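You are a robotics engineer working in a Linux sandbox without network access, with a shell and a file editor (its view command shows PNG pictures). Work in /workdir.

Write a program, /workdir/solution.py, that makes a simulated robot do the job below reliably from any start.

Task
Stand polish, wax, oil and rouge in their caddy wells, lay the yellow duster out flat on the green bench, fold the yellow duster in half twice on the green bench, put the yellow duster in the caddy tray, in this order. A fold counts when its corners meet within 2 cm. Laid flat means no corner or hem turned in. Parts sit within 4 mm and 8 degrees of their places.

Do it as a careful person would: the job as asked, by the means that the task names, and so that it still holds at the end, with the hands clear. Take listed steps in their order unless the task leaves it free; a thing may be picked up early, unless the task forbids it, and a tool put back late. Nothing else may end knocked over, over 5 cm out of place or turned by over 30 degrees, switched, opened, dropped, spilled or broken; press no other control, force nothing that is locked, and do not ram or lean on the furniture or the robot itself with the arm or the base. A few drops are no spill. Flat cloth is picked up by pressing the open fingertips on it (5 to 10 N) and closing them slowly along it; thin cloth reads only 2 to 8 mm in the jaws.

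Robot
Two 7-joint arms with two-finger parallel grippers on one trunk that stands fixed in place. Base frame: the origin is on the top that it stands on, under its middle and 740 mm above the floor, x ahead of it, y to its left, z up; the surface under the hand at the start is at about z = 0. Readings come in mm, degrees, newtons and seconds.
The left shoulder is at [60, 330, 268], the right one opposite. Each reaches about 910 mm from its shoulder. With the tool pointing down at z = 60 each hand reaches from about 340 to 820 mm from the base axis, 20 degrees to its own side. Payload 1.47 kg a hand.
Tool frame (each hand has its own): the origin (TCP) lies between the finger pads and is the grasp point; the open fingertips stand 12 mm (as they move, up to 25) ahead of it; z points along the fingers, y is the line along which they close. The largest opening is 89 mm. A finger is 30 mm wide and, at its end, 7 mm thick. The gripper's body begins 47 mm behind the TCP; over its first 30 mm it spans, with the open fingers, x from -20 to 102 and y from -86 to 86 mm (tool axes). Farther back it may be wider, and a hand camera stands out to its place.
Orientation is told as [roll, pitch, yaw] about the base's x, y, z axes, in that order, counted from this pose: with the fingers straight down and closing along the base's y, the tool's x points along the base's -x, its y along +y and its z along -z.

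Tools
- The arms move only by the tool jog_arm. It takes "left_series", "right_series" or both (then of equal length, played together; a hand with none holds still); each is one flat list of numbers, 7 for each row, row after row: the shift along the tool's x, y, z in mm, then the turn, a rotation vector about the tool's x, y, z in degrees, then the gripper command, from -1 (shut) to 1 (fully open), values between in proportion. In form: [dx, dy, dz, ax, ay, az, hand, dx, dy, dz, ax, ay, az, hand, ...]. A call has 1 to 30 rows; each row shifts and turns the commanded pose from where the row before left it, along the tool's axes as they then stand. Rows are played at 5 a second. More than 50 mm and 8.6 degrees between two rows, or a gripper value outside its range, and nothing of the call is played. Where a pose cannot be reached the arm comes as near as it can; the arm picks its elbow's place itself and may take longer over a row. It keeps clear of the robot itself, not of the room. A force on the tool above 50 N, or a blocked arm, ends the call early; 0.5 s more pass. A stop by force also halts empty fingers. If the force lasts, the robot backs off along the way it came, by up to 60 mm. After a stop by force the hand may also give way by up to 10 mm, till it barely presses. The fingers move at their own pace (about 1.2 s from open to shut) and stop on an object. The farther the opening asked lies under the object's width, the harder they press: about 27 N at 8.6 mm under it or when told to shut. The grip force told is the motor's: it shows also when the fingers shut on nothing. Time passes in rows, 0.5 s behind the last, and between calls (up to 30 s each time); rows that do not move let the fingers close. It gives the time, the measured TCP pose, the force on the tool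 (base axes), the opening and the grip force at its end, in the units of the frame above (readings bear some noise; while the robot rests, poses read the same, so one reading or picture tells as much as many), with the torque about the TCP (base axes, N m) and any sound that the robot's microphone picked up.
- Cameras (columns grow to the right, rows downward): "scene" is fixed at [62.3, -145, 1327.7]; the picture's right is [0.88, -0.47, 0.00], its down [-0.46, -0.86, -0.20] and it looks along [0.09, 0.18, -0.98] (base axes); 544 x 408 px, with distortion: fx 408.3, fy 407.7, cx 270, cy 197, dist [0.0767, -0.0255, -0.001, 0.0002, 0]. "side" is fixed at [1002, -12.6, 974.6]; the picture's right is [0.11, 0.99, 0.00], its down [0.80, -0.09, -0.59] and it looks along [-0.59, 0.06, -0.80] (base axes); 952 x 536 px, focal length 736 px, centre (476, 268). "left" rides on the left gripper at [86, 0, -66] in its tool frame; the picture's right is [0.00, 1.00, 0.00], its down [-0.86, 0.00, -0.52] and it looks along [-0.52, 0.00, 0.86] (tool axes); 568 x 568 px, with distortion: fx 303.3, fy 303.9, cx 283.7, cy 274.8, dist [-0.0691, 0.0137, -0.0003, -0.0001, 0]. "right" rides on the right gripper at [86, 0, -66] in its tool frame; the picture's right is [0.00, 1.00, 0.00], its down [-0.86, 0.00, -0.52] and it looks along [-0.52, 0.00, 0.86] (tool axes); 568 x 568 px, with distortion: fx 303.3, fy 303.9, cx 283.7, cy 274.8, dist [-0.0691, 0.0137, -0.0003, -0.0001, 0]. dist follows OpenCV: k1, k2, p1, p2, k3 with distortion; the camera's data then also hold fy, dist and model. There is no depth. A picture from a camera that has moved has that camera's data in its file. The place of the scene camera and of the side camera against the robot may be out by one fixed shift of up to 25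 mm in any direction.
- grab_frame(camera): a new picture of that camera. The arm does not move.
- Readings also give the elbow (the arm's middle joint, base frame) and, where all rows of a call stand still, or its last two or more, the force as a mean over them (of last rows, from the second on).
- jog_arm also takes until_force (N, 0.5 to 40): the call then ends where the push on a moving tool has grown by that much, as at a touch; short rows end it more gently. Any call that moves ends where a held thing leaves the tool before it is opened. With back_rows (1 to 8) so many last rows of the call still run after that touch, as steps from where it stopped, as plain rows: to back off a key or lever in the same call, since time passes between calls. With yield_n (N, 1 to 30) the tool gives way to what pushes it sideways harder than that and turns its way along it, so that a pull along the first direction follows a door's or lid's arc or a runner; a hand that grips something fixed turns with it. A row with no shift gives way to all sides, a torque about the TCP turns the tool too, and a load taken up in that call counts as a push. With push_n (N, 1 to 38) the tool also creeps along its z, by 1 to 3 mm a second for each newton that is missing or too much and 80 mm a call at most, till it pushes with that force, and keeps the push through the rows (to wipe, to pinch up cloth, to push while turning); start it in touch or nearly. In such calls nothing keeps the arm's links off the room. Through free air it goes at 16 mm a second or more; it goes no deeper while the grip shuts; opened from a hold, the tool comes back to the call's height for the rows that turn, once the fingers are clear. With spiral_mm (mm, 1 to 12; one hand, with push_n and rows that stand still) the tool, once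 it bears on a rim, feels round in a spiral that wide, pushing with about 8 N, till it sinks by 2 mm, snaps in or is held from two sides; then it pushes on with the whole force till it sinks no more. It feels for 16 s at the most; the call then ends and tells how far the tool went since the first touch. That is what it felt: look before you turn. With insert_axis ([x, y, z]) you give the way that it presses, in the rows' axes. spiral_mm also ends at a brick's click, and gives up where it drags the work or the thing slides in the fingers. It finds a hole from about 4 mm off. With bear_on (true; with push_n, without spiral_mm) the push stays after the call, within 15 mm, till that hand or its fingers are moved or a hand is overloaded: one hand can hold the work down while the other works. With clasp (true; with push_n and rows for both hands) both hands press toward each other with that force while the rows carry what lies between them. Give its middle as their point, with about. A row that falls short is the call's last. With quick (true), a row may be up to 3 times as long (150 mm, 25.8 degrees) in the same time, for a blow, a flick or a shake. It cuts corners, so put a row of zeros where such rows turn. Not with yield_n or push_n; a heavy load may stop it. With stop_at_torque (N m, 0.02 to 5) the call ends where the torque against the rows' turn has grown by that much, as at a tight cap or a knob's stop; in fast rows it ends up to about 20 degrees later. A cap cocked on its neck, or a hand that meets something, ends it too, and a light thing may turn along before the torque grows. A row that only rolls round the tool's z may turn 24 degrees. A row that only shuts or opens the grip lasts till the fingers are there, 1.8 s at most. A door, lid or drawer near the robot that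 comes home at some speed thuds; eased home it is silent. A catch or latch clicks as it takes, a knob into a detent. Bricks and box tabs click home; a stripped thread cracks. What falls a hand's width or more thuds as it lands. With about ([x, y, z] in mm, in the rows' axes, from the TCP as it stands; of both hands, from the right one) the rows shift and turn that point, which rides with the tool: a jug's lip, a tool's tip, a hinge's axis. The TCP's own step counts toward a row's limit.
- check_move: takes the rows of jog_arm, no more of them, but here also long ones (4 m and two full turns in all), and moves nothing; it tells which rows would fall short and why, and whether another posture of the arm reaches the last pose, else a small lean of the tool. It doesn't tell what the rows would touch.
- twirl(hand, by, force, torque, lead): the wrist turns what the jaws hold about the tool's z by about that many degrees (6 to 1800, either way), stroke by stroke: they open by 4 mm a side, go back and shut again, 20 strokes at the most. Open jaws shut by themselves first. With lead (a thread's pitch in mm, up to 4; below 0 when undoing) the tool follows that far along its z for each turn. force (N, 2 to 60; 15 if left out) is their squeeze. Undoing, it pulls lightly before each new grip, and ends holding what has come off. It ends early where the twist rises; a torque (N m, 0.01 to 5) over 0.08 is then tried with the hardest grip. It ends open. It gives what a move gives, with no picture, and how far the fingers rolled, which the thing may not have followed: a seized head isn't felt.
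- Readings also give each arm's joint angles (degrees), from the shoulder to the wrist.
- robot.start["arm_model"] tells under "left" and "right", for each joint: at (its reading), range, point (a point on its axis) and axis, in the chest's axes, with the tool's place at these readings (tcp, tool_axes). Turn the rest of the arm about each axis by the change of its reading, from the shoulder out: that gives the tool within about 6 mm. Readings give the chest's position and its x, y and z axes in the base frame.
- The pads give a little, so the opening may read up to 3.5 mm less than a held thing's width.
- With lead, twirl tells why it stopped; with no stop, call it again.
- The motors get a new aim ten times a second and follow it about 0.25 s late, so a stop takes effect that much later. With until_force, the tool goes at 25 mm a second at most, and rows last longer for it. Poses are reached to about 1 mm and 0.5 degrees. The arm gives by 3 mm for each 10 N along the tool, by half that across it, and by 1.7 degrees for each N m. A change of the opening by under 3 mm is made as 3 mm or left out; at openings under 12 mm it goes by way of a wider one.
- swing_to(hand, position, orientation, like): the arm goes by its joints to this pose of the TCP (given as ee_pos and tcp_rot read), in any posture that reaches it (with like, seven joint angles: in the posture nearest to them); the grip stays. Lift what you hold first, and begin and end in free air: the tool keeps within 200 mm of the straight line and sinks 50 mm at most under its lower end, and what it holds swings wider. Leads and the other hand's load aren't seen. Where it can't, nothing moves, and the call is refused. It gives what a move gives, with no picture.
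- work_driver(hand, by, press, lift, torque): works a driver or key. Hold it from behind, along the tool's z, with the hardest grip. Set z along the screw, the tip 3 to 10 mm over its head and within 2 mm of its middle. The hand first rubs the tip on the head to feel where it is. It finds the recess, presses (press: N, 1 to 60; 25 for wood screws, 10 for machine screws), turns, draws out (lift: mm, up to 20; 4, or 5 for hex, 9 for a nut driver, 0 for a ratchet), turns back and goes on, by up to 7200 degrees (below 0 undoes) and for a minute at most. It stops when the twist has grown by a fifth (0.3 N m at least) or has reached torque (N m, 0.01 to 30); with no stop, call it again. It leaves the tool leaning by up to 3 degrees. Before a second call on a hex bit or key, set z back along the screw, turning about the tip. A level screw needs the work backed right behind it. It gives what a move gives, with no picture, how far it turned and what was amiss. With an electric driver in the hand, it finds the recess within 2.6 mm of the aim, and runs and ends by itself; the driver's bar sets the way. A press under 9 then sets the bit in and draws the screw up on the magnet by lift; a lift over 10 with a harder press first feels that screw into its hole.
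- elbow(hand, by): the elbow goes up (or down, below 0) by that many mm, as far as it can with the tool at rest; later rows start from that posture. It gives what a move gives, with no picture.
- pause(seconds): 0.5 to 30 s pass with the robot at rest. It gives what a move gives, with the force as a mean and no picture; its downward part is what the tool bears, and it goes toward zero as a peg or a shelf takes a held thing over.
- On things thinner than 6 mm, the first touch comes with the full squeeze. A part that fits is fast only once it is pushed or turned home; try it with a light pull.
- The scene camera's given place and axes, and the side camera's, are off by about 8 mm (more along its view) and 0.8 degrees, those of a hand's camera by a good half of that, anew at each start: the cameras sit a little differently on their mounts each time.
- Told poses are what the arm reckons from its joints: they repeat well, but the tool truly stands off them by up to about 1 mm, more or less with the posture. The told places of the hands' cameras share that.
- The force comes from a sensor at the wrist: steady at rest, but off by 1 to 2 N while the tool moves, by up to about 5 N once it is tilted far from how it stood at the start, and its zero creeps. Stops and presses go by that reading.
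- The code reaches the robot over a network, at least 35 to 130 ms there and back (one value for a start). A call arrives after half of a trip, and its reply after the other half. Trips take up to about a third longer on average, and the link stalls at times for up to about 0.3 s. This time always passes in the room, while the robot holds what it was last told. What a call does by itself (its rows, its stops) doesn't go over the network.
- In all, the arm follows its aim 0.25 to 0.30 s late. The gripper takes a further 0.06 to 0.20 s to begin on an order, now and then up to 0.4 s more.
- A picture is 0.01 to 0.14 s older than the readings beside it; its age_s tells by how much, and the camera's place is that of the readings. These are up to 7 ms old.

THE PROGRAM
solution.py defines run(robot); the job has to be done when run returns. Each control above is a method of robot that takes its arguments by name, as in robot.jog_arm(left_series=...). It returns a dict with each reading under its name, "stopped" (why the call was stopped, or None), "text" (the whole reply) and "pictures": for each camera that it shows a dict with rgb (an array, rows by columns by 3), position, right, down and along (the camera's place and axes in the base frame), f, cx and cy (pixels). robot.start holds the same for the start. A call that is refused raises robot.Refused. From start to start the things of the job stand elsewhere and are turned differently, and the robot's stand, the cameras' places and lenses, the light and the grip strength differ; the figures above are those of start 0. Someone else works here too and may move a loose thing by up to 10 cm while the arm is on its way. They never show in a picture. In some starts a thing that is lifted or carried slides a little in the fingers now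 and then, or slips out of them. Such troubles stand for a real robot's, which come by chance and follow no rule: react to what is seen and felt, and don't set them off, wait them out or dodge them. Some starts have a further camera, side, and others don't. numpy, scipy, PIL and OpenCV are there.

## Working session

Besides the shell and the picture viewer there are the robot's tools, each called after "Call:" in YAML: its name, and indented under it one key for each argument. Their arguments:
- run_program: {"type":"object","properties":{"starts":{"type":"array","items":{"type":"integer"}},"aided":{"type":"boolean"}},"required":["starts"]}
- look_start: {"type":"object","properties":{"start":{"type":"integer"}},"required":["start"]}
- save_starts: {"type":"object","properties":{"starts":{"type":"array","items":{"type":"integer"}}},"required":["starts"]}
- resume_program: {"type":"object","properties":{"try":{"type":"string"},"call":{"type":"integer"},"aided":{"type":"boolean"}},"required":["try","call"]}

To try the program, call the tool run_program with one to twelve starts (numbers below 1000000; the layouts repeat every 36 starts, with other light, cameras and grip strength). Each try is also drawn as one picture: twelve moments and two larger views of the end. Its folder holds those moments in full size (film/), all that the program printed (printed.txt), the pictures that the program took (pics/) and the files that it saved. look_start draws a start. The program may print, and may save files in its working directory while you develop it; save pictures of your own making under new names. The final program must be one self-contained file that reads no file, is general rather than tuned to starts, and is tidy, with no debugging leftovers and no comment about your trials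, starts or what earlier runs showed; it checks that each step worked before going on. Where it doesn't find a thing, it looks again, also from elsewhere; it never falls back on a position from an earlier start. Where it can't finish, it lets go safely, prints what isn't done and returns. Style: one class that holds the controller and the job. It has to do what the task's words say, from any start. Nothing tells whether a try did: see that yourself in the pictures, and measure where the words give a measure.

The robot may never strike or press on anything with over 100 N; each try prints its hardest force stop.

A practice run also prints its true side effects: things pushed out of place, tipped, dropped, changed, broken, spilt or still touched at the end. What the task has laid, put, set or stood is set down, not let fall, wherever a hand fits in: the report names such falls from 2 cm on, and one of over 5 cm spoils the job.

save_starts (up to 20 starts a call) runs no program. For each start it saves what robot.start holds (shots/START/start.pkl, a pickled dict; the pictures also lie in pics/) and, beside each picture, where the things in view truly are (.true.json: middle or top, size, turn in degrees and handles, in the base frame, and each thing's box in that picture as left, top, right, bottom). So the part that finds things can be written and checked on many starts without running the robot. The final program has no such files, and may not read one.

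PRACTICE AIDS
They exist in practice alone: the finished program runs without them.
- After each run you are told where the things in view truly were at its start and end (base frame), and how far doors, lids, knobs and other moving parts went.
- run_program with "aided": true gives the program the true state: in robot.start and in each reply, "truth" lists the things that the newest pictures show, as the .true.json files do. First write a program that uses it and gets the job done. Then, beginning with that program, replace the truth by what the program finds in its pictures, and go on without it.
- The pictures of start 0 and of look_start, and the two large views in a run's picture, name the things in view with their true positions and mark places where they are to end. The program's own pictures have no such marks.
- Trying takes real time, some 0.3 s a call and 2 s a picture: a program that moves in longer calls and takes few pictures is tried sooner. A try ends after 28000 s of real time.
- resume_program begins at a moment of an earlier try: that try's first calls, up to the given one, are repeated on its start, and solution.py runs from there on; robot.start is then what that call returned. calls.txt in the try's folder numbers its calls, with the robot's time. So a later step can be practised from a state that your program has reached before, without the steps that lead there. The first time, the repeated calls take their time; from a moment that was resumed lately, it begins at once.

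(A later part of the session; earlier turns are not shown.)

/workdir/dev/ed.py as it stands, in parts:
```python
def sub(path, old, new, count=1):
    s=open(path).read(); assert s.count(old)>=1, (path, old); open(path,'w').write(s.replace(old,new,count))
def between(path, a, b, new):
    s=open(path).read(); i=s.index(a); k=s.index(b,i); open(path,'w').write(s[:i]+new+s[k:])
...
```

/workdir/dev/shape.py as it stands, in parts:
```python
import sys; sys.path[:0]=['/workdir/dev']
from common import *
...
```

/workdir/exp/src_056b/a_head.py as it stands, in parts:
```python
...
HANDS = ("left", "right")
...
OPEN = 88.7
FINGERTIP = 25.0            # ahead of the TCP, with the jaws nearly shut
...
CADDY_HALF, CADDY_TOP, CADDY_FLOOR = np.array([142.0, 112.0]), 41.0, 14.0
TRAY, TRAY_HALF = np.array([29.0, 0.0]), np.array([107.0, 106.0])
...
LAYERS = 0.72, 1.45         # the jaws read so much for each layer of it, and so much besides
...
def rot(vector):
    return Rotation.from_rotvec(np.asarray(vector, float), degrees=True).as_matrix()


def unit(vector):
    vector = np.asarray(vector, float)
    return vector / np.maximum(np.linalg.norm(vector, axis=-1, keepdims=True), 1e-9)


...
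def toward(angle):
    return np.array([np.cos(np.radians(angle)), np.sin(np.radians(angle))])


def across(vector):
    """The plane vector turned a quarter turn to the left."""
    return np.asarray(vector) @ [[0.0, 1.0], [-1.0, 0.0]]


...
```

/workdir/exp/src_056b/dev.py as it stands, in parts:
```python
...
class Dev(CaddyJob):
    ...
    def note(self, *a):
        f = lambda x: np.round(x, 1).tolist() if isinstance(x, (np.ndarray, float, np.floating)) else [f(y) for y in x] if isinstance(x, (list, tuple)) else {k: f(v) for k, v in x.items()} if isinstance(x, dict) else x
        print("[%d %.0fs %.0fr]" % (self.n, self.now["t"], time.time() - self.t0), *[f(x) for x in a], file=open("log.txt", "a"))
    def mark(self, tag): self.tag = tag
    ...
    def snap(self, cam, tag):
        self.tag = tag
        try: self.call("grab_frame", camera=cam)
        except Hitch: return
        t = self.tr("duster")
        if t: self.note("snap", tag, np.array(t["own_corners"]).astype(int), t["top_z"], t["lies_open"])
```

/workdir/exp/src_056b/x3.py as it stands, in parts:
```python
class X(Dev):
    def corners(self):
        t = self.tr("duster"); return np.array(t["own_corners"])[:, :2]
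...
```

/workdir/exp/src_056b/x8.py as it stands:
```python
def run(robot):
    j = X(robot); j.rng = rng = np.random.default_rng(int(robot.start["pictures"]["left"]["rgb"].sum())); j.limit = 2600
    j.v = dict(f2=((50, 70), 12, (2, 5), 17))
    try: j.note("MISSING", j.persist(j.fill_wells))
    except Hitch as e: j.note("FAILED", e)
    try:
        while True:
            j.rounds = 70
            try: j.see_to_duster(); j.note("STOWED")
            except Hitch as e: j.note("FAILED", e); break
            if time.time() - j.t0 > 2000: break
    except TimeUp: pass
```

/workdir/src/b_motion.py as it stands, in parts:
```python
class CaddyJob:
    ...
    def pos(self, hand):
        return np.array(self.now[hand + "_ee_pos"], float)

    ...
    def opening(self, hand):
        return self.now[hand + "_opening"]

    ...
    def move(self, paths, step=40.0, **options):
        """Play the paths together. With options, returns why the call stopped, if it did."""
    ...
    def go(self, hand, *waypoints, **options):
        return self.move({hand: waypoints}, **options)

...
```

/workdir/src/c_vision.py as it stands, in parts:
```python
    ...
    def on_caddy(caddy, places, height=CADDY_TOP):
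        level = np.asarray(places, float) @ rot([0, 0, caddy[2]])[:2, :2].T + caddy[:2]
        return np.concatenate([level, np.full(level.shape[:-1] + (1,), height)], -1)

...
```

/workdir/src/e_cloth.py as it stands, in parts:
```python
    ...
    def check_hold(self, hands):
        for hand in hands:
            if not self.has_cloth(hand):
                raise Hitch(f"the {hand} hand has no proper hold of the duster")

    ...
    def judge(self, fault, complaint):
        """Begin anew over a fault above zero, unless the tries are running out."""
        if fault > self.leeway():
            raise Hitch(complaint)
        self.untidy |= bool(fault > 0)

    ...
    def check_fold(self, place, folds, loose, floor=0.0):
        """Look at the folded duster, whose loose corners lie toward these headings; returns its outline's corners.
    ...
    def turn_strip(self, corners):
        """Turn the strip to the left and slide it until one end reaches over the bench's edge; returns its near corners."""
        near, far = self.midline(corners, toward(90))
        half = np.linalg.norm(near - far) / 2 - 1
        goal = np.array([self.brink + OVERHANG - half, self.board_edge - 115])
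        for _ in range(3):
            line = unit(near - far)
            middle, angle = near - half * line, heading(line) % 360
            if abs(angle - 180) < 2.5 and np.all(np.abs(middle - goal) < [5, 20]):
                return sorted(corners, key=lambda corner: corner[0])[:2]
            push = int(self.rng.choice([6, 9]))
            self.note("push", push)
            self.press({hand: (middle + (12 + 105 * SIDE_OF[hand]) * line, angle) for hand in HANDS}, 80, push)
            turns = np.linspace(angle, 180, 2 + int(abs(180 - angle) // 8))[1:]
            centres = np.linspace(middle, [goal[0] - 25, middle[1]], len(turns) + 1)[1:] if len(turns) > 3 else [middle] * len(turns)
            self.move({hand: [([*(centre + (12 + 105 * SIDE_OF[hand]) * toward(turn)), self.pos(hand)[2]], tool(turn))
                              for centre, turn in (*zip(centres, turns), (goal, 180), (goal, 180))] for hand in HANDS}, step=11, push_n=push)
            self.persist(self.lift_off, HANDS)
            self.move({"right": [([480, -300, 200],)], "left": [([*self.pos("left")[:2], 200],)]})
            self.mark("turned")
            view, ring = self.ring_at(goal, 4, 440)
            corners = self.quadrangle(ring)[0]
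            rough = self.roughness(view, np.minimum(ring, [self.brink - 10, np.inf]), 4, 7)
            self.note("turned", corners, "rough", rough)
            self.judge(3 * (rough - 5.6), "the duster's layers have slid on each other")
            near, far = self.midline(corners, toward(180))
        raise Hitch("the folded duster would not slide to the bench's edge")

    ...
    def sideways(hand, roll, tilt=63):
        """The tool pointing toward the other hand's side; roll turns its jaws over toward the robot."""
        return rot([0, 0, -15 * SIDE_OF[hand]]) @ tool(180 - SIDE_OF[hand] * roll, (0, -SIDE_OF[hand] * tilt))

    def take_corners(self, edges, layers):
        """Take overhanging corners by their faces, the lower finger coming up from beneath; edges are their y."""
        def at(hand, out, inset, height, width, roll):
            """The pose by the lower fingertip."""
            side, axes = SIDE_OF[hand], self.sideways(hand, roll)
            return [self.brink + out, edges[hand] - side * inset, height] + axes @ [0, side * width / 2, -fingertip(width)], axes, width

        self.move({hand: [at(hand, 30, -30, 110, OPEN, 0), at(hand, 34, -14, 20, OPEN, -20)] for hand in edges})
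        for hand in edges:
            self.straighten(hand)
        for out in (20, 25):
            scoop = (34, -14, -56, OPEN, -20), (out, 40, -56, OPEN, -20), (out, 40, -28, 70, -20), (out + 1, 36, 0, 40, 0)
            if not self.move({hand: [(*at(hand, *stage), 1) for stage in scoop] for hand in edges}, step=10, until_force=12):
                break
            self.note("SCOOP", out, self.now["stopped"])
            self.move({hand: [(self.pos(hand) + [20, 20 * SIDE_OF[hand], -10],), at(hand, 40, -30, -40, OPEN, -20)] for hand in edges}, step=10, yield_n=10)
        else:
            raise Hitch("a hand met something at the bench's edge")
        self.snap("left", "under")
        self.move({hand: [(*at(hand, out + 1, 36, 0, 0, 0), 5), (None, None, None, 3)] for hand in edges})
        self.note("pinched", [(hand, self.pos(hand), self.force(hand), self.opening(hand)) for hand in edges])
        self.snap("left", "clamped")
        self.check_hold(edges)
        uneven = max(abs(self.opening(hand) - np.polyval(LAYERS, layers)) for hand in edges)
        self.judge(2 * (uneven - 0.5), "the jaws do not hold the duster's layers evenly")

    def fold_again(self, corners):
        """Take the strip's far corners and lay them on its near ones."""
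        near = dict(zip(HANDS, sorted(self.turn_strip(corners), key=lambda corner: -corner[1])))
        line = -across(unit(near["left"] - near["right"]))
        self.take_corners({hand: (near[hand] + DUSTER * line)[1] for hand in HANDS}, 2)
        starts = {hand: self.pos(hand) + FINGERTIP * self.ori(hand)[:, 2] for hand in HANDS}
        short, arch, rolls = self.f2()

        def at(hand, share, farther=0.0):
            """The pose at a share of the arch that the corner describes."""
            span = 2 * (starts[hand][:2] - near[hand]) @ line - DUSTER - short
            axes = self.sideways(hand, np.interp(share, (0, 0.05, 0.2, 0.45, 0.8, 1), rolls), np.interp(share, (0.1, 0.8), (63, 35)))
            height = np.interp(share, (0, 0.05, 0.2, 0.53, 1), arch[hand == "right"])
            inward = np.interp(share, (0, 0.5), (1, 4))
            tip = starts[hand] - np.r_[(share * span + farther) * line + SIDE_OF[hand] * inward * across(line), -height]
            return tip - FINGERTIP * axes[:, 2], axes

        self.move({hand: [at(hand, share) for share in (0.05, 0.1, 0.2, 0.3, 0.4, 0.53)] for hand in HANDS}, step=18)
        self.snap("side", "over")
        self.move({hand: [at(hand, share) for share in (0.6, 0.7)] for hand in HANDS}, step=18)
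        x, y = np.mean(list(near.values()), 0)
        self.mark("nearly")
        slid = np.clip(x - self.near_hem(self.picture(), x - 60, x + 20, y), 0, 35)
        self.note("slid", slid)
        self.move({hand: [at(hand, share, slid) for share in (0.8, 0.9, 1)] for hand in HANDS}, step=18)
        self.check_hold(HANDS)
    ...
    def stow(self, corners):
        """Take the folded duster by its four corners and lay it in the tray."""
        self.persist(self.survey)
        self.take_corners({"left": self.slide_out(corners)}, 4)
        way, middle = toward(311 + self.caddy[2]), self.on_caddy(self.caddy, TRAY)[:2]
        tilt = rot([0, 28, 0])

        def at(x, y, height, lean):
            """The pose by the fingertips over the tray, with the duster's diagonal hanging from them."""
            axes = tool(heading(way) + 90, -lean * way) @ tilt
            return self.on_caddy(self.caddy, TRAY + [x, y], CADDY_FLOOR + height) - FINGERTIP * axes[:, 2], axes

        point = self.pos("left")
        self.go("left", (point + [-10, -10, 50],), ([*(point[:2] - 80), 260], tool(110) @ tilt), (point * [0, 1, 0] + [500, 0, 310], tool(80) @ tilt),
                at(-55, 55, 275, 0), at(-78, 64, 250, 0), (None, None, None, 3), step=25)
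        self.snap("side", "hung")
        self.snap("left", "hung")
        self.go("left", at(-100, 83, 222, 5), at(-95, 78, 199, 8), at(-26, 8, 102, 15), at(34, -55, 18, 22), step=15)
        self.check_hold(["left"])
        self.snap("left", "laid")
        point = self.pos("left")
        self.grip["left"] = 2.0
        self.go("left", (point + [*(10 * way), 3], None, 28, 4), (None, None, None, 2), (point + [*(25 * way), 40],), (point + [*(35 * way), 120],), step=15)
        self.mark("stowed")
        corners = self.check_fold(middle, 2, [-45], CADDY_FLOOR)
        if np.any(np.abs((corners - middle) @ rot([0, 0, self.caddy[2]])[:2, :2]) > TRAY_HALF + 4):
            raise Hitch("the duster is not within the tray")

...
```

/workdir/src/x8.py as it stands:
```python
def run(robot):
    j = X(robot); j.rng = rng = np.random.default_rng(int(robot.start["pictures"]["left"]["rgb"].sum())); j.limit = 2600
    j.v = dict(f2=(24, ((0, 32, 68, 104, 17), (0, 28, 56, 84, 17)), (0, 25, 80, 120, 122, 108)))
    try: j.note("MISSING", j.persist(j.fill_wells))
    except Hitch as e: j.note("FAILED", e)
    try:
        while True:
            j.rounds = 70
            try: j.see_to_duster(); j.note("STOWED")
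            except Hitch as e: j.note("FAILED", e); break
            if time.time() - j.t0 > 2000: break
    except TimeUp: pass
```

View /workdir/viz/n2.png

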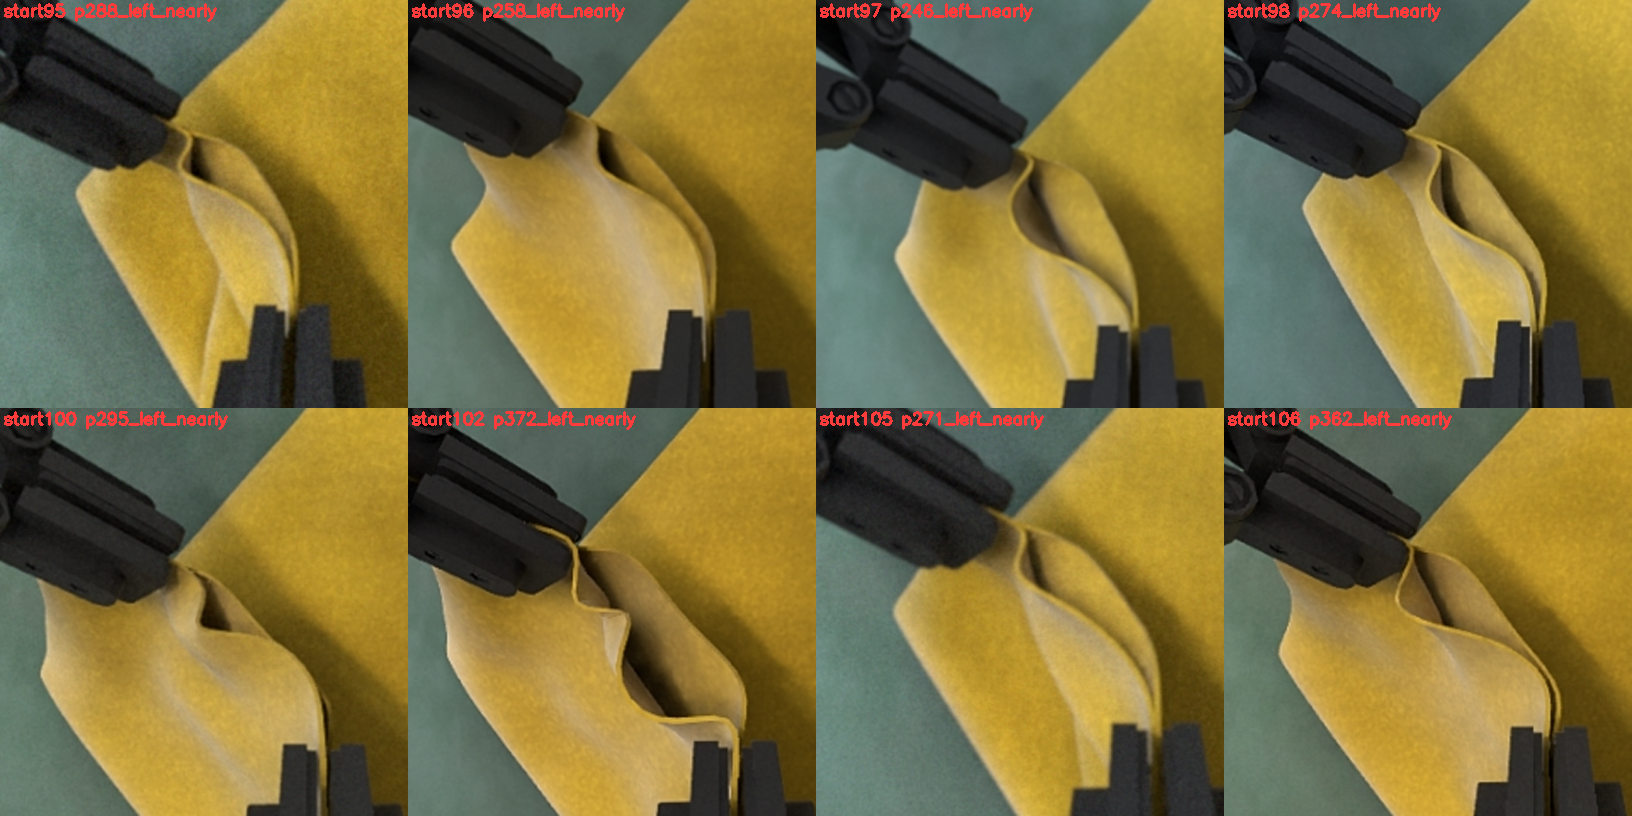

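View /workdir/viz/n3.png

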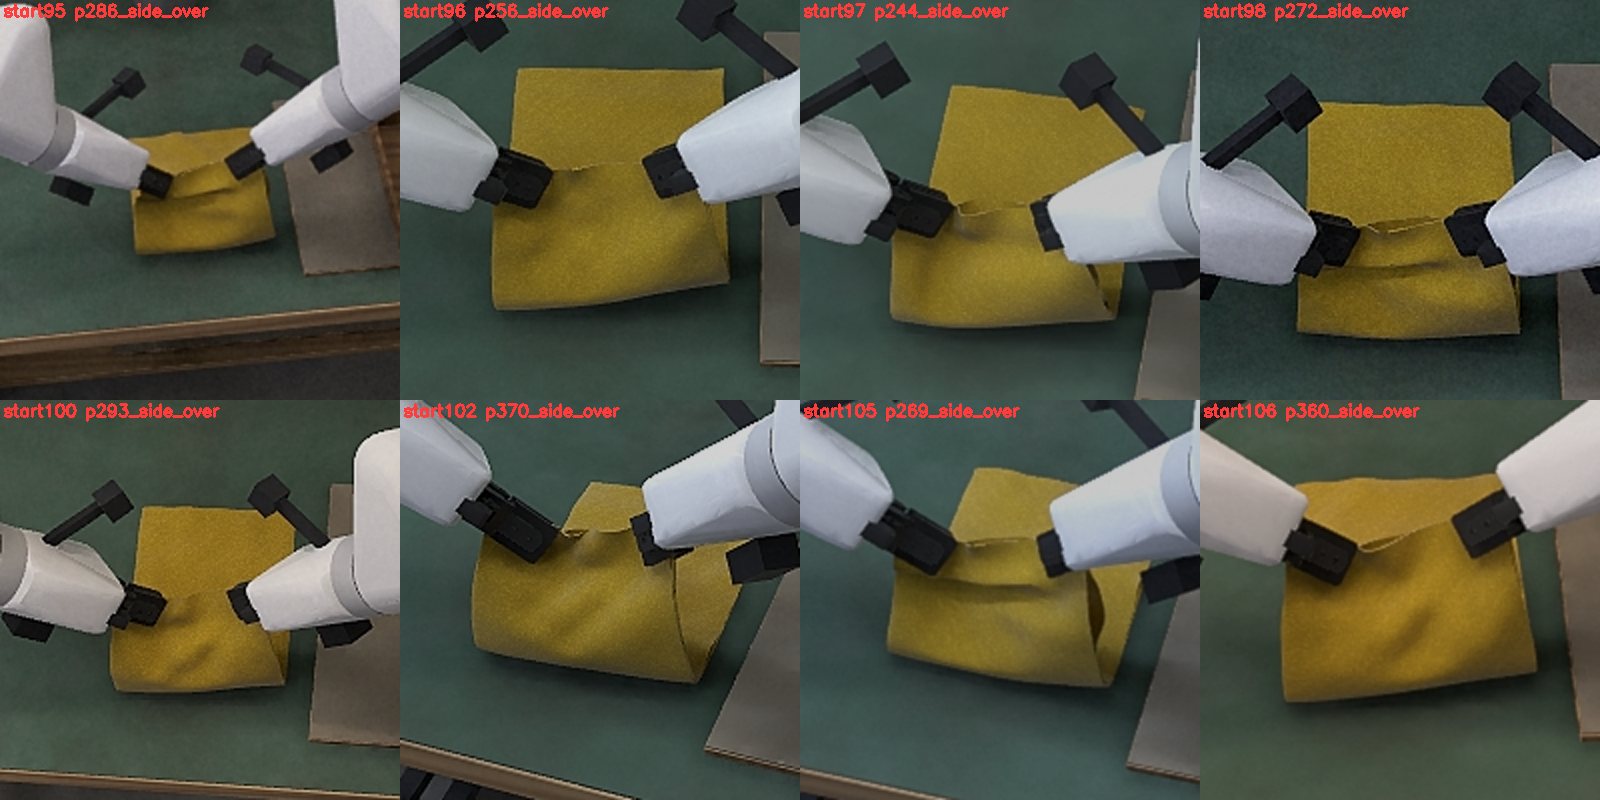

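```bash
cd /workdir; cat src/a_head.py src/b_motion.py; grep -n "def clearance" -A28 src/*.py | cut -d- -f3- | head -60; cat src/xr.py src/xs.py; cat exp/queue.txt
```

```text
"""Fill the polishing caddy, then spread the duster, fold it twice and lay it in the tray.

Lengths are in mm and angles in degrees, in the robot's base frame.
"""
import re

import cv2
import numpy as np
from scipy.spatial import cKDTree
from scipy.spatial.transform import Rotation

HANDS = ("left", "right")
SIDE_OF = {"left": 1, "right": -1}
SHOULDER = {"left": np.array([60.0, 330.0, 268.0]), "right": np.array([60.0, -330.0, 268.0])}
UPPER_ARM, FOREARM, WRIST_BACK, WRIST_ASIDE = 297.7, 351.2, 247.0, 76.0
REACH = 120.0, 636.0        # from the shoulder to the wrist
ELBOW_LEAN = 120.0          # an upper arm that leans farther back comes near the wall
USUAL_JOINTS = [0, -35, 0, 130, 0, 80, 0]
OPEN = 88.7
FINGERTIP = 25.0            # ahead of the TCP, with the jaws nearly shut
CAMERA = np.array([86.0, 0.0, -66.0])
FINGER_ROW = 340            # the hand camera sees its own fingers below this row
DOWN = np.diag([-1.0, 1.0, -1.0])
UP = np.array([0.0, 0.0, 1.0])

# The caddy in its own frame: the wells lie along y at the low end of x.
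CADDY_HALF, CADDY_TOP, CADDY_FLOOR = np.array([142.0, 112.0]), 41.0, 14.0
TRAY, TRAY_HALF = np.array([29.0, 0.0]), np.array([107.0, 106.0])
WELLS = {name: np.array([-109.0, y]) for name, y in (("polish", -85), ("wax", -23), ("oil", 29), ("rouge", 84))}

# Each part by its width in the jaws, the height of the grip over its foot, the paints that it is known
# by with their heights, and its profile from the foot up: (height, radius, paint up to there).
PLAIN, BLUE, RED, GREEN, ORANGE, BLACK, WHITE, BRIGHT = range(8)
PARTS = {
    "polish": dict(width=38, grip=57, keys=[(BLUE, 46), (RED, 91)], profile=[
        (0, 19, PLAIN), (27, 19, PLAIN), (66, 19, BLUE), (80, 9, PLAIN), (84, 11, PLAIN), (95, 11, RED), (95, 0, RED)]),
    "wax": dict(width=48, grip=52, keys=[(GREEN, 49)], lying=[(BRIGHT, 31), (GREEN, 49)], profile=[
        (0, 23.7, PLAIN), (18, 23.7, PLAIN), (43.5, 23.7, WHITE), (44, 24.2, GREEN), (50, 24.2, GREEN), (50, 0, GREEN)]),
    "oil": dict(width=20, grip=55, keys=[(ORANGE, 41), (BLACK, 64)], profile=[
        (0, 10, PLAIN), (30, 10, WHITE), (52, 10, ORANGE), (58, 10, PLAIN), (66, 5.5, BLACK), (73, 5.5, BLACK),
        (74, 2.8, PLAIN), (88, 1.6, PLAIN), (88, 0, PLAIN)]),
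    "rouge": dict(width=24, grip=61, keys=[(RED, 35)], profile=[
        (0, 11, RED), (1, 11.8, RED), (69, 11.8, RED), (70, 11, RED), (70, 0, RED)]),
}
BENCH_COLOUR = np.array([60.0, 88.0, 76.0])

DUSTER = 330.0              # length of a hem
LAYERS = 0.72, 1.45         # the jaws read so much for each layer of it, and so much besides
BITE = 44.0                 # opening from which cloth is pinched
SAFE_LENGTH = 240.0         # so much of the duster on the bench will hold what is drawn over the edge
OVERHANG = 29.0             # so far a corner reaches over the bench's edge to be taken by its faces
MAP_X, MAP_Y = (100, 700), (-480, 560)


class Hitch(Exception):
    """A step did not go as planned and has to be tried again."""


def rot(vector):
    return Rotation.from_rotvec(np.asarray(vector, float), degrees=True).as_matrix()


def unit(vector):
    vector = np.asarray(vector, float)
    return vector / np.maximum(np.linalg.norm(vector, axis=-1, keepdims=True), 1e-9)


def heading(vector):
    return np.degrees(np.arctan2(vector[1], vector[0]))


def toward(angle):
    return np.array([np.cos(np.radians(angle)), np.sin(np.radians(angle))])


def across(vector):
    """The plane vector turned a quarter turn to the left."""
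    return np.asarray(vector) @ [[0.0, 1.0], [-1.0, 0.0]]


def ramp(value, low, high):
    return np.clip((value - low) / (high - low), 0, 1)


def fingertip(width):
    """How far the fingertips stand ahead of the TCP at this opening."""
    return FINGERTIP * np.sqrt(1 - (width / 101) ** 2)


def tool(yaw, lean=(0.0, 0.0)):
    """Fingers down, the camera facing yaw; lean swings the fingertips toward +x and +y."""
    return rot([lean[1], -lean[0], 0]) @ rot([0, 0, yaw]) @ DOWN


class CaddyJob:
    """The controller of both arms and the job that they do."""

    def __init__(self, robot):
        self.robot = robot
        self.now = dict(robot.start)
        self.grip = {hand: OPEN for hand in HANDS}
        self.mount = np.zeros(6)        # shift and turn of the left camera from its told place
        self.balance = {}               # each camera's gains that give the bench its known colour
        self.meshes = {name: self.mesh(name) for name in PARTS}
        self.caddy = None               # x, y and turn
        self.poses = {}                 # of the parts, as last seen
        self.brink = None               # x of the bench's far edge
        self.scene_brink = None         # the same as the scene camera sees it
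        self.board_edge = None          # y up to which the bench is clear
        self.spot = None                # middle of the place for the spread duster
        self.rounds = 70                # tries left for spreading it
        self.untidy = False             # whether a fault in the folding has been put up with
        self.overboard = False          # whether it may hang over the bench's edge
        self.rng = np.random.default_rng(0)

    # ---------------------------------------------------------------- arms

    def call(self, name, **arguments):
        try:
            reply = getattr(self.robot, name)(**arguments)
        except self.robot.Refused as refusal:
            raise Hitch(f"{name} was refused: {refusal}") from None
        self.now.update(reply)
        return reply

    def persist(self, step, *arguments, tries=3):
        """Do a step, beginning it anew after a hitch."""
        for _ in range(tries - 1):
            try:
                return step(*arguments)
            except Hitch as hitch:
                self.note("AGAIN", step.__name__, hitch)
                continue
        return step(*arguments)

    def pos(self, hand):
        return np.array(self.now[hand + "_ee_pos"], float)

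    def ori(self, hand):
        return Rotation.from_euler("xyz", self.now[hand + "_tcp_rot"], degrees=True).as_matrix() @ DOWN

    def force(self, hand):
        return np.array(self.now[hand + "_wrist_force"], float)

    def opening(self, hand):
        return self.now[hand + "_opening"]

    def has_cloth(self, hand):
        return self.grip[hand] == 0 and 1 < self.opening(hand) < 20

    @staticmethod
    def split(axes):
        """An orientation as the swing of the fingers out of the vertical and the yaw."""
        pivot = np.cross(axes[:, 2], UP)
        swing = unit(pivot) * np.degrees(np.arctan2(np.linalg.norm(pivot), -axes[2, 2]))
        return swing, heading((rot(-swing) @ axes @ DOWN)[:, 0])

    @staticmethod
    def arm_shape(hand, point, axes):
        """Azimuth of the arm's plane, angle of the upper arm in it, and distance to the wrist."""
        wrist = point - WRIST_BACK * axes[:, 2] - SHOULDER[hand]
        out = unit(wrist * [1, 1, 0])
        wrist = wrist + WRIST_ASIDE * unit(np.cross(axes[:, 2], np.cross(out, UP)))
        reach = np.linalg.norm(wrist)
        bend = np.arccos(np.clip((UPPER_ARM**2 + reach**2 - FOREARM**2) / (2 * UPPER_ARM * reach), -1, 1))
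        return heading(out), np.degrees(bend + np.arctan2(wrist[2], wrist @ out)), reach

    def elbow_lean(self, hand, point, axes):
        """How far back the upper arm may lean; the arm does not always turn fully to the side."""
        wrist = point - WRIST_BACK * axes[:, 2]
        return self.arm_shape(hand, point - [0, 0.4 * (wrist[1] - SHOULDER[hand][1]), 0], axes)[1]

    def can_reach(self, hand, point, axes):
        point = np.asarray(point, float)
        return self.elbow_lean(hand, point, axes) < ELBOW_LEAN + 3 and REACH[0] < self.arm_shape(hand, point, axes)[2] < REACH[1]

    def off_wall(self, hand, point, axes):
        """The point, moved out from the shoulder until the elbow keeps clear of the wall."""
        point = np.array(point, float)
        out = unit((point - SHOULDER[hand]) * [1, 0.4, 0])
        while self.elbow_lean(hand, point, axes) > ELBOW_LEAN:
            point += 2 * out
        return point

    def roll_at(self, hand, point, axes):
        """About what the last joint reads at this pose."""
        turn = self.split(axes)[1] - self.arm_shape(hand, point, axes)[0]
        return SIDE_OF[hand] * (turn % 360 - 180)

    def leg(self, hand, start, end):
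        """The poses between two poses, as a function of the share of the way gone."""
        (swing0, yaw0), (swing1, yaw1) = self.split(start[1]), self.split(end[1])
        rolls = [SIDE_OF[hand] * self.roll_at(hand, *pose) for pose in (start, end)]
        if np.allclose(start[0], self.pos(hand)):
            rolls[0] += 360 * round((SIDE_OF[hand] * self.now[hand + "_joint angles"][6] - rolls[0]) / 360) * (abs(rolls[0]) > 120)
        azimuth, most = self.arm_shape(hand, *start)[0], max(155, *np.abs(rolls))
        turn = rolls[1] - rolls[0] + self.arm_shape(hand, *end)[0] - azimuth
        slack = [np.linalg.norm(self.off_wall(hand, *pose) - pose[0]) for pose in (start, end)]

        def pose_at(share):
            point, swing = start[0] + share * (end[0] - start[0]), rot(swing0 + share * (swing1 - swing0))
            roll = rolls[0] + share * turn - self.arm_shape(hand, point, swing @ DOWN)[0] + azimuth
            axes = swing @ rot([0, 0, yaw0 + share * turn + np.clip(roll, -most, most) - roll]) @ DOWN
            push = self.off_wall(hand, point, axes) - point
            needed = np.linalg.norm(push) - np.interp(share, (0, 1), slack)
            return point + unit(push) * max(needed, 0), axes

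        return pose_at, np.linalg.norm(end[0] - start[0]), np.hypot(turn, np.linalg.norm(swing1 - swing0))

    def rows_for(self, paths, step):
        """Rows for jog_arm, the waypoint that each leads to, and where they end.

        A path is a list of (point, axes, opening, least number of rows); None keeps what there is.
        """
        state = {hand: (self.pos(hand), self.ori(hand), self.grip[hand]) for hand in paths}
        rows, leads = {hand: [] for hand in paths}, []
        for index, stage in enumerate(zip(*paths.values())):
            legs, count = {}, 1
            for hand, waypoint in zip(paths, stage):
                *goal, least = (*waypoint, None, None, None)[:4]
                goal = [old if new is None else np.asarray(new, float) for old, new in zip(state[hand], goal)]
                pose_at, length, angle = self.leg(hand, state[hand][:2], goal[:2])
                count = max(count, least or 1, int(np.ceil(length / step)), int(np.ceil(angle / 7.5)))
                legs[hand] = pose_at, state[hand][2] if least else goal[2], goal[2]
                state[hand] = goal
            while True:
                shares = np.linspace(0, 1, count + 1)
                poses = {hand: [pose_at(share) for share in shares] for hand, (pose_at, _, _) in legs.items()}
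                if all(np.linalg.norm(b[0] - a[0]) < 49 and np.trace(a[1].T @ b[1]) > 1 + 2 * np.cos(np.radians(8.4))
                       for way in poses.values() for a, b in zip(way, way[1:])):
                    break
                count += 1
            leads += [index] * count
            for hand, way in poses.items():
                for (p0, r0), (p1, r1), width in zip(way, way[1:], np.interp(shares[1:], (0, 1), legs[hand][1:])):
                    turn = Rotation.from_matrix(r0.T @ r1).as_rotvec(degrees=True)
                    rows[hand].append([*(r0.T @ (p1 - p0)), *turn, np.clip(2 * width / OPEN - 1, -1, 1)])
        return rows, leads, state

    def move(self, paths, step=40.0, **options):
        """Play the paths together. With options, returns why the call stopped, if it did."""
        rows, leads, ends = self.rows_for(paths, step)
        for first in range(0, len(leads), 30):
            series = {hand + "_series": np.ravel(rows[hand][first:first + 30]).tolist() for hand in paths}
            stopped = self.call("jog_arm", **series, **options)["stopped"]
            if stopped:
                break
        if stopped and "left the tool" in stopped:
            # Cloth that only settles in the jaws is told of in the same words.
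            pinching = [hand for hand in paths if self.grip[hand] == 0]
            if not pinching or not all(map(self.has_cloth, pinching)):
                raise Hitch(stopped)
            row = re.search(r"row (\d+)", stopped)
            index = leads[min(first + (int(row[1]) - 1 if row else 30), len(leads) - 1)]
            self.note("settled", stopped[:40], [self.opening(hand) for hand in paths])
            return self.move({hand: path[index:] for hand, path in paths.items()}, step, **options)
        if stopped and (not options or "limit" in stopped or "blocked" in stopped):
            raise Hitch(stopped)
        for hand, (point, _, width) in ends.items():
            self.grip[hand] = float(width)
            if not options and np.linalg.norm(self.pos(hand) - point) > 12:
                raise Hitch(f"the {hand} hand fell short")
        return stopped

    def go(self, hand, *waypoints, **options):
        return self.move({hand: waypoints}, **options)

    def straighten(self, hand):
        """Bring the elbow back over the line from the shoulder to the wrist."""
        azimuth = self.arm_shape(hand, self.pos(hand), self.ori(hand))[0]
        if abs(self.now[hand + "_joint angles"][0] + SIDE_OF[hand] * azimuth) > 30:
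            self.call("elbow", hand=hand, by=150)

    def untangle(self, hand):
        """Swing an arm whose shoulder or wrist has turned over back into its usual posture."""
        joints = self.now[hand + "_joint angles"]
        if abs(joints[2]) > 95 or abs(joints[4]) > 110 or joints[5] < 0:
            self.note("untangle", hand, joints)
            self.go(hand, ([*self.pos(hand)[:2], max(self.pos(hand)[2], 300)],), yield_n=30)
            self.call("swing_to", hand=hand, position=self.park(hand)[0], orientation=[0, 0, 180], like=USUAL_JOINTS)

    @staticmethod
    def viewpoint(eye, target, yaw):
        """Tool pose that puts the camera at eye, the part of its picture above the fingers on target."""
        along = unit(np.subtract(target, eye))
        right = np.r_[across(toward(yaw)), 0]
        right = unit(right - along * (right @ along))
        axes = np.column_stack([np.cross(right, along), right, along]) @ rot([0, 12, 0])
        return eye - axes @ CAMERA, axes

    def park(self, hand):
        point = [370, 330, 300] if hand == "left" else [370, -430, 260]
        return point, tool(180), OPEN

src/d_parts.py:67:    def clearance(point, axes, opening, obstacles):
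        """The least gap between the points and the hand, on its way in along its z."""
        x, y, z = ((obstacles - point) @ axes).T
        y = np.abs(y) - opening / 2
        finger = np.max([np.abs(x) - 15, -y, y - 9 - 0.7 * np.maximum(-z, 0), z - FINGERTIP], 0)
        body = np.max([x - 102, -x - np.where(z < -77, 45, 20), y + opening / 2 - 86, z + 47], 0)
        return np.minimum(finger, body).min()

    def grasp(self, name, pose, spin, pitch):
        """Tool pose and width for a grip, spun about the part's axis and pitched away from it."""
        part, (foot, frame) = PARTS[name], pose
        axes = frame @ rot([0, 0, spin]) @ rot([0, pitch, 0]) @ DOWN
        width = 36 if name == "rouge" and spin % 180 else part["width"]
        point = foot + frame[:, 2] * np.interp(abs(pitch), (0, 45), (part["grip"], max(0.53 * part["profile"][-1][0], 32)))
        lowest = (point + (FINGERTIP + 2) * axes[:, 2])[2] - 13 * abs(axes[2, 0]) - (width / 2 + 20) * abs(axes[2, 1])
        back = max(self.surface(name, pose)[:, 2].min() + 2 - lowest, 0) / max(-axes[2, 2], 0.1)
        return point - back * axes[:, 2], axes, width, back

    def plan_grasp(self, name, poses):
        """Spin and pitch of the best grip: along the part if it can be, else so that it can be stood up."""
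        pose, plans = poses[name], []
        others = self.obstacles({other: at for other, at in poses.items() if other != name})
        if pose[1][2, 2] > 0.75:
            choices = [(spin, pitch) for spin in range(0, 360, 90 if name == "rouge" else 10) for pitch in (0, 20, 35, 50)]
        else:
            level = np.degrees(np.arctan2(pose[1][2, 1], pose[1][2, 0]))
            level = 90 * round(level / 90) if name == "rouge" else level
            choices = [(level + (pitch < 0) * 180, pitch) for pitch in (55, 65, 72, 90, 105, 120, -60, -75, -90, -105, -120)]
        for spin, pitch in choices:
def run(robot):
    import os
    j = X(robot); j.rng = rng = np.random.default_rng(int.from_bytes(os.urandom(4), "little"))
    key = min(STATES, key=lambda k: abs(k[3] - robot.start["t"]) + np.abs(np.subtract(k[:3], robot.start["left_joint angles"][:3])).sum())
    tag, mount, caddy, spot, _ = STATES[key]
    j.mount, j.caddy, j.spot = map(np.array, (mount, caddy, spot)); j.brink, j.board_edge = j.spot + [179, 200]; j.splay = 0
    j.v = dict(f2=(24, ((0, 32, 68, 104, 17), (0, 28, 56, 84, 17)), (0, 25, 80, 120, 122, 108)), stop=0)
    try:
        q = open("/workdir/exp/queue.txt").read().splitlines(); j.v.update(eval("dict(%s)" % q[0])); open("/workdir/exp/queue.txt", "w").write("\n".join(q[1:]))
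    except Exception as e: j.note("no queue", e)
    j.note("VARIANT", j.v)
    view = j.develop(dict(robot.start["pictures"]["left"], opening=88))
    corners = j.quadrangle(j.outline(view, 4 if tag == "fold1" else 8))[0]
    try:
        corners = getattr(j, j.v.get("mode", "fold_again"))(corners) if tag == "fold1" else corners
        if not j.v["stop"]: j.stow(corners); j.note("STOWED")
    except Hitch as e: j.note("CYCLE HITCH", e)
STATES = {(58.3, -2.4, -3.3, 546): ('fold1', [-4.64, 4.22, 5.01, -0.04, 0.07, 0.44], [399.9, 350.7, -0.0], [418.0, -81.0], [568.0, -81.0, 7.0]), (69.3, -2.6, -13.9, 722): ('fold1', [4.4, 1.64, -1.05, -0.2, -0.06, 0.36], [400.8, 349.9, 0.1], [418.0, -81.0], [568.0, -84.0, 2.0]), (158.1, 15.4, -110.5, 765): ('fold2', [4.4, 1.64, -1.05, -0.2, -0.06, 0.36], [400.8, 349.9, 0.1], [418.0, -81.0], [596.0, 6.0, -5.0]), (59.6, -2.7, -4.4, 764): ('fold1', [-3.49, 3.2, 9.9, 0.2, 0.24, 0.24], [388.1, 341.1, 2.3], [416.0, -81.0], [567.0, -78.0, 2.0]), (70.8, -5.3, -18.2, 804): ('fold2', [-3.49, 3.2, 9.9, 0.2, 0.24, 0.24], [388.1, 341.1, 2.3], [416.0, -81.0], [561.0, 60.0, 2.0]), (63.8, -2.1, -8.2, 430): ('fold1', [3.02, 0.11, 17.03, 0.3, -0.28, 0.84], [399.9, 350.8, -0.2], [417.0, -82.0], [568.0, -83.0, 2.0]), (87.1, -5.9, -34.2, 474): ('fold2', [3.02, 0.11, 17.03, 0.3, -0.28, 0.84], [399.9, 350.8, -0.2], [417.0, -82.0], [552.0, 77.0, 2.0]), (56.3, 5.9, 2.1, 632): ('fold1', [-2.69, -2.56, 0.36, 0.28, 0.25, 0.5], [401.2, 300.4, 0.1], [419.0, -132.0], [570.0, -132.0, 2.0]), (94.4, 3.7, -39.8, 684): ('fold2', [-2.69, -2.56, 0.36, 0.28, 0.25, 0.5], [401.2, 300.4, 0.1], [419.0, -132.0], [597.0, -44.0, -2.0]), (63.3, -1.9, -8.1, 577): ('fold1', [-0.76, 2.03, 3.36, -0.1, -0.17, -0.09], [390.6, 340.2, -0.4], [417.0, -82.0], [567.0, -81.0, 4.0]), (57.0, -2.8,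 -1.9, 983): ('fold1', [-5.51, -0.04, -0.32, 0.01, -0.33, -0.35], [401.0, 373.1, 3.0], [418.0, -80.0], [568.0, -83.0, 2.0]), (78.1, -5.4, -25.7, 1025): ('fold2', [-5.51, -0.04, -0.32, 0.01, -0.33, -0.35], [401.0, 373.1, 3.0], [418.0, -80.0], [564.0, 63.0, 5.0]), (54.5, -1.9, 0.5, 526): ('fold1', [5.58, -5.81, -4.34, -0.49, 0.66, -0.27], [401.8, 350.3, -0.2], [419.0, -82.0], [568.0, -79.0, 2.0]), (75.1, -4.9, -22.9, 569): ('fold2', [5.58, -5.81, -4.34, -0.49, 0.66, -0.27], [401.8, 350.3, -0.2], [419.0, -82.0], [566.0, 57.0, 3.0]), (56.9, 5.7, 1.5, 653): ('fold1', [1.41, -3.3, 1.98, -0.33, -0.2, 0.36], [399.2, 301.1, -0.1], [417.0, -131.0], [566.0, -136.0, 5.0]), (99.4, 3.2, -44.5, 696): ('fold2', [1.41, -3.3, 1.98, -0.33, -0.2, 0.36], [399.2, 301.1, -0.1], [417.0, -131.0], [590.0, -40.0, 10.0]), (69.3, -2.6, -13.7, 783): ('fold1', [0.66, 7.92, 0.14, -0.03, 0.38, -0.03], [401.2, 348.4, 0.5], [418.0, -80.0], [565.0, -78.0, 3.0]), (156.6, 16.4, -109.2, 50): ('fold2', [3.02, 0.11, 17.03, 0.3, -0.28, 0.84], [399.9, 350.8, -0.2], [417.0, -82.0], [578.0, 4.0, 2.0]), (175.4, 8.9, -125.7, 43): ('fold2', [3.02, 0.11, 17.03, 0.3, -0.28, 0.84], [399.9, 350.8, -0.2], [417.0, -82.0], [553.0, 63.0, 2.0]), (-3.3, -11.0, 49.7, 35): ('fold2', [3.02, 0.11, 17.03, 0.3, -0.28, 0.84], [399.9, 350.8, -0.2], [417.0, -82.0], [563.0, 78.0, 6.0]), (-2.5, -10.5, 49.0, 32): ('fold2', [3.02, 0.11, 17.03, 0.3, -0.28, 0.84], [399.9, 350.8, -0.2], [417.0, -82.0], [540.0, 40.0, 10.0]), (157.7, 16.6, -110.1, 43): ('fold2', [3.02, 0.11, 17.03, 0.3, -0.28, 0.84], [399.9, 350.8, -0.2], [417.0, -82.0], [569.0, 64.0, 3.0]), (170.7, 10.2, -121.2, 43): ('fold2', [3.02, 0.11, 17.03, 0.3, -0.28, 0.84], [399.9, 350.8, -0.2], [417.0, -82.0], [553.0, 68.0, 2.0]), (156.8, 16.4, -109.3, 43): ('fold2', [3.02, 0.11, 17.03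, 0.3, -0.28, 0.84], [399.9, 350.8, -0.2], [417.0, -82.0], [555.0, 64.0, 2.0])}
```

```bash
cd /workdir; cp -r src exp/src_064; cat dev/ed.py; cat > /tmp/e1.py <<'EOF'
import sys; sys.path.insert(0, '/workdir/dev')
from ed import *
sub(E, '''        """Turn the strip to the left and slide it until one end reaches over the bench's edge; returns its near corners."""''',
 '''        """Turn the strip to the left and slide it until one end reaches over the bench's edge; returns its near corners and its direction."""''')
sub(E, '''                return sorted(corners, key=lambda corner: corner[0])[:2]
            push = int(self.rng.choice([6, 9]))
            self.note("push", push)
''', '''                return sorted(corners[np.argsort(corners[:, 0])[:2]], key=lambda corner: -corner[1]), -line
''')
sub(E, "for hand in HANDS}, 80, push)", "for hand in HANDS}, 80, 8)")
sub(E, "step=11, push_n=push)", "step=11, push_n=8)")
sub(E, '''        near = dict(zip(HANDS, sorted(self.turn_strip(corners), key=lambda corner: -corner[1])))
        line = -across(unit(near["left"] - near["right"]))
''', '''        near, line = self.turn_strip(corners)
        near = dict(zip(HANDS, near))
''')
sub(E, '''            scoop = (34, -14, -56, OPEN, -20), (out, 40, -56, OPEN, -20), (out, 40, -28, 70, -20), (out + 1, 36, 0, 40, 0)
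''', '''            scoop = (34, -14, -56, OPEN, -20), (out, 40, -56, OPEN, -20), (out, 40, -28, 70, -20), (out + 1, 36, 0, 40, 0)
''')
sub(E, '''        self.move({hand: [(*at(hand, out + 1, 36, 0, 0, 0), 5), (None, None, None, 3)] for hand in edges})
''', '''        self.move({hand: [(*at(hand, out - 1, 36, 5, 20, CLAMP_ROLL), 3), (*at(hand, out - 1, 36, 5, 0, CLAMP_ROLL), 3), (None, None, None, 3)] for hand in edges})
''')
sub(E, '''        uneven = max(abs(self.opening(hand) - np.polyval(LAYERS, layers)) for hand in edges)
        self.judge(2 * (uneven - 0.5), "the jaws do not hold the duster's layers evenly")
''', '''        self.judge(2 * max(np.polyval(LAYERS, layers - 0.7) - self.opening(hand) for hand in edges), "the jaws have missed a layer")
''')
sub(H, '''OVERHANG = 29.0 ''', '''CLAMP_ROLL = 18.0           # corners are taken with their hem raised by so much
OVERHANG = 29.0 ''')
sub(E, '''np.interp(share, (0, 0.05, 0.2, 0.45, 0.8, 1), rolls)''', '''np.interp(share, (0, 0.03, 0.07, 0.13, 0.22, 0.33, 0.8, 1), rolls)''')
sub(E, '''np.interp(share, (0, 0.05, 0.2, 0.53, 1), arch[hand == "right"])''', '''np.interp(share, (0, 0.03, 0.07, 0.13, 0.22, 0.33, 0.53, 1), arch[hand == "right"])''')
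sub(E, '''for share in (0.05, 0.1, 0.2, 0.3, 0.4, 0.53)]''', '''for share in (0.03, 0.07, 0.13, 0.22, 0.33, 0.43, 0.53)]''')
between(E, '''        way, middle = toward(311''', '''        self.mark("stowed")''', '''        way, middle = toward(47 + self.caddy[2]), self.on_caddy(self.caddy, TRAY)[:2]
        axes = rot([0, 0, self.caddy[2]]) @ self.sideways("left", 22, 57)

        def at(x, y, height):
            """The pose by the fingertips over the tray. The jaws lie low: a sharp bend would shift the layers on each other."""
            return self.on_caddy(self.caddy, TRAY + [x, y], CADDY_FLOOR + height) - FINGERTIP * axes[:, 2], axes

        point = self.pos("left")
        self.go("left", (point + [-10, -10, 50],), ([*(point[:2] - 80), 260], axes), (point * [0, 1, 0] + [500, 0, 310],),
                at(-30, -45, 275), at(-50, -65, 250), (None, None, None, 3), step=25)
        self.snap("side", "hung")
        self.snap("left", "hung")
        self.go("left", at(-70, -88, 222), at(-66, -84, 199), at(0, -24, 110), at(48, 20, 48), at(67, 38, 42), step=15)
        self.check_hold(["left"])
        self.snap("left", "laid")
        self.snap("side", "laid")
        point = self.pos("left")
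        self.grip["left"] = 2.0
        self.go("left", (point + [0, 0, 4], None, 20, 4), (None, None, None, 2), (point + [*(45 * way), 16],), (point + [*(55 * way), 120],), step=12)
''')
sub(E, "self.check_fold(middle, 2, [-45], CADDY_FLOOR)", "self.check_fold(middle, 2, [45], CADDY_FLOOR)")
for f in ("/workdir/src/xr.py", "/workdir/src/x8.py"):
    s = open(f).read().replace("(24, ((0, 32, 68, 104, 17), (0, 28, 56, 84, 17)), (0, 25, 80, 120, 122, 108))", "(22, ((0, 20, 36, 54, 71, 85, 99, 12), (0, 18, 32, 46, 58, 68, 79, 12)), (18, 40, 62, 86, 108, 120, 122, 108))"); open(f, "w").write(s)
EOF
python3 /tmp/e1.py; grep -n "def stow" -A34 src/e_cloth.py; cat build.sh
```

```text
def sub(path, old, new, count=1):
    s=open(path).read(); assert s.count(old)>=1, (path, old); open(path,'w').write(s.replace(old,new,count))
def between(path, a, b, new):
    s=open(path).read(); i=s.index(a); k=s.index(b,i); open(path,'w').write(s[:i]+new+s[k:])
E='/workdir/src/e_cloth.py'; V='/workdir/src/c_vision.py'; H='/workdir/src/a_head.py'; B='/workdir/src/b_motion.py'; D='/workdir/src/d_parts.py'
492:    def stow(self, corners):
493-        """Take the folded duster by its four corners and lay it in the tray."""
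494-        self.persist(self.survey)
495-        self.take_corners({"left": self.slide_out(corners)}, 4)
496-        way, middle = toward(47 + self.caddy[2]), self.on_caddy(self.caddy, TRAY)[:2]
497-        axes = rot([0, 0, self.caddy[2]]) @ self.sideways("left", 22, 57)
498-
499-        def at(x, y, height):
500-            """The pose by the fingertips over the tray. The jaws lie low: a sharp bend would shift the layers on each other."""
501-            return self.on_caddy(self.caddy, TRAY + [x, y], CADDY_FLOOR + height) - FINGERTIP * axes[:, 2], axes
502-
503-        point = self.pos("left")
504-        self.go("left", (point + [-10, -10, 50],), ([*(point[:2] - 80), 260], axes), (point * [0, 1, 0] + [500, 0, 310],),
505-                at(-30, -45, 275), at(-50, -65, 250), (None, None, None, 3), step=25)
506-        self.snap("side", "hung")
507-        self.snap("left", "hung")
508-        self.go("left", at(-70, -88, 222), at(-66, -84, 199), at(0, -24, 110), at(48, 20, 48), at(67, 38, 42), step=15)
509-        self.check_hold(["left"])
510-        self.snap("left", "laid")
511-        self.snap("side", "laid")
512-        point = self.pos("left")
513-        self.grip["left"] = 2.0
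514-        self.go("left", (point + [0, 0, 4], None, 20, 4), (None, None, None, 2), (point + [*(45 * way), 16],), (point + [*(55 * way), 120],), step=12)
515-        self.mark("stowed")
516-        corners = self.check_fold(middle, 2, [45], CADDY_FLOOR)
517-        if np.any(np.abs((corners - middle) @ rot([0, 0, self.caddy[2]])[:2, :2]) > TRAY_HALF + 4):
518-            raise Hitch("the duster is not within the tray")
519-
520-    # ---------------------------------------------------------------- the job
521-
522-    def see_to_duster(self):
523-        """Spread, fold and stow the duster, beginning anew whenever a step comes out badly."""
524-        self.persist(self.measure_bench)
525-        while True:
526-            corners = self.quadrangle(self.spread())[0]
#!/bin/bash
cd /workdir; out=""; for p in "$@"; do out="$out src/$p.py"; done; cat $out > solution.py; python3 -c "import ast;ast.parse(open('/workdir/solution.py').read())"
```

```bash
cd /workdir; ./build.sh a_head b_motion c_vision c2_parts d_parts e_cloth dev xb xs xr; echo 'stop=0' > exp/queue.txt
```

```text
(no output)
```

Call:
resume_program:
  try: "025_start13"
  call: 184
  aided: true

```text
start 13: the program ran to its end; ended at 551 s after 57 calls; force stops 0; side effects: none; picture: runs/065_start13/film.png
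truly, at the start (base frame, mm): small oil bottle middle [512.0, 170.0, 53.0], turned 90.0 degrees; brass polish bottle middle [366.0, 156.0, 57.0], turned -159.0 degrees; wax tin middle [533.0, 103.0, 30.0], turned -108.0 degrees; red rouge bar middle [438.0, 134.0, 44.0], turned -45.0 degrees; yellow duster middle [378.0, -71.0, 21.0], its own corners [[414.0, -21.0, 2.0], [493.0, -63.0, 1.0], [342.0, -51.0, 44.0], [289.0, -4.0, 1.0]], 22% lying open; green bench top [200.0, 195.0, 0.0], turned -90.0 degrees; caddy tray top [429.0, 351.0, 14.0], turned 90.0 degrees; oak polishing caddy middle [400.0, 351.0, 25.0], turned 90.0 degrees; polishing board middle [400.0, 295.0, 5.0], turned 90.0 degrees
truly, at the end (base frame, mm): small oil bottle middle [291.0, 381.0, 58.0], turned -166.0 degrees; brass polish bottle middle [290.0, 266.0, 62.0], turned -9.0 degrees; wax tin middle [292.0, 328.0, 39.0], turned 55.0 degrees; red rouge bar middle [292.0, 436.0, 49.0], turned 90.0 degrees; yellow duster middle [440.0, 351.0, 20.0], its own corners [[510.0, 432.0, 19.0], [510.0, 443.0, 17.0], [511.0, 445.0, 15.0], [509.0, 428.0, 23.0]], 26% lying open; green bench top [200.0, 195.0, 0.0], turned -90.0 degrees; caddy tray top [429.0, 351.0, 14.0], turned 90.0 degrees; oak polishing caddy middle [400.0, 351.0, 25.0], turned 90.0 degrees; polishing board middle [400.0, 295.0, 5.0], turned 90.0 degrees
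```

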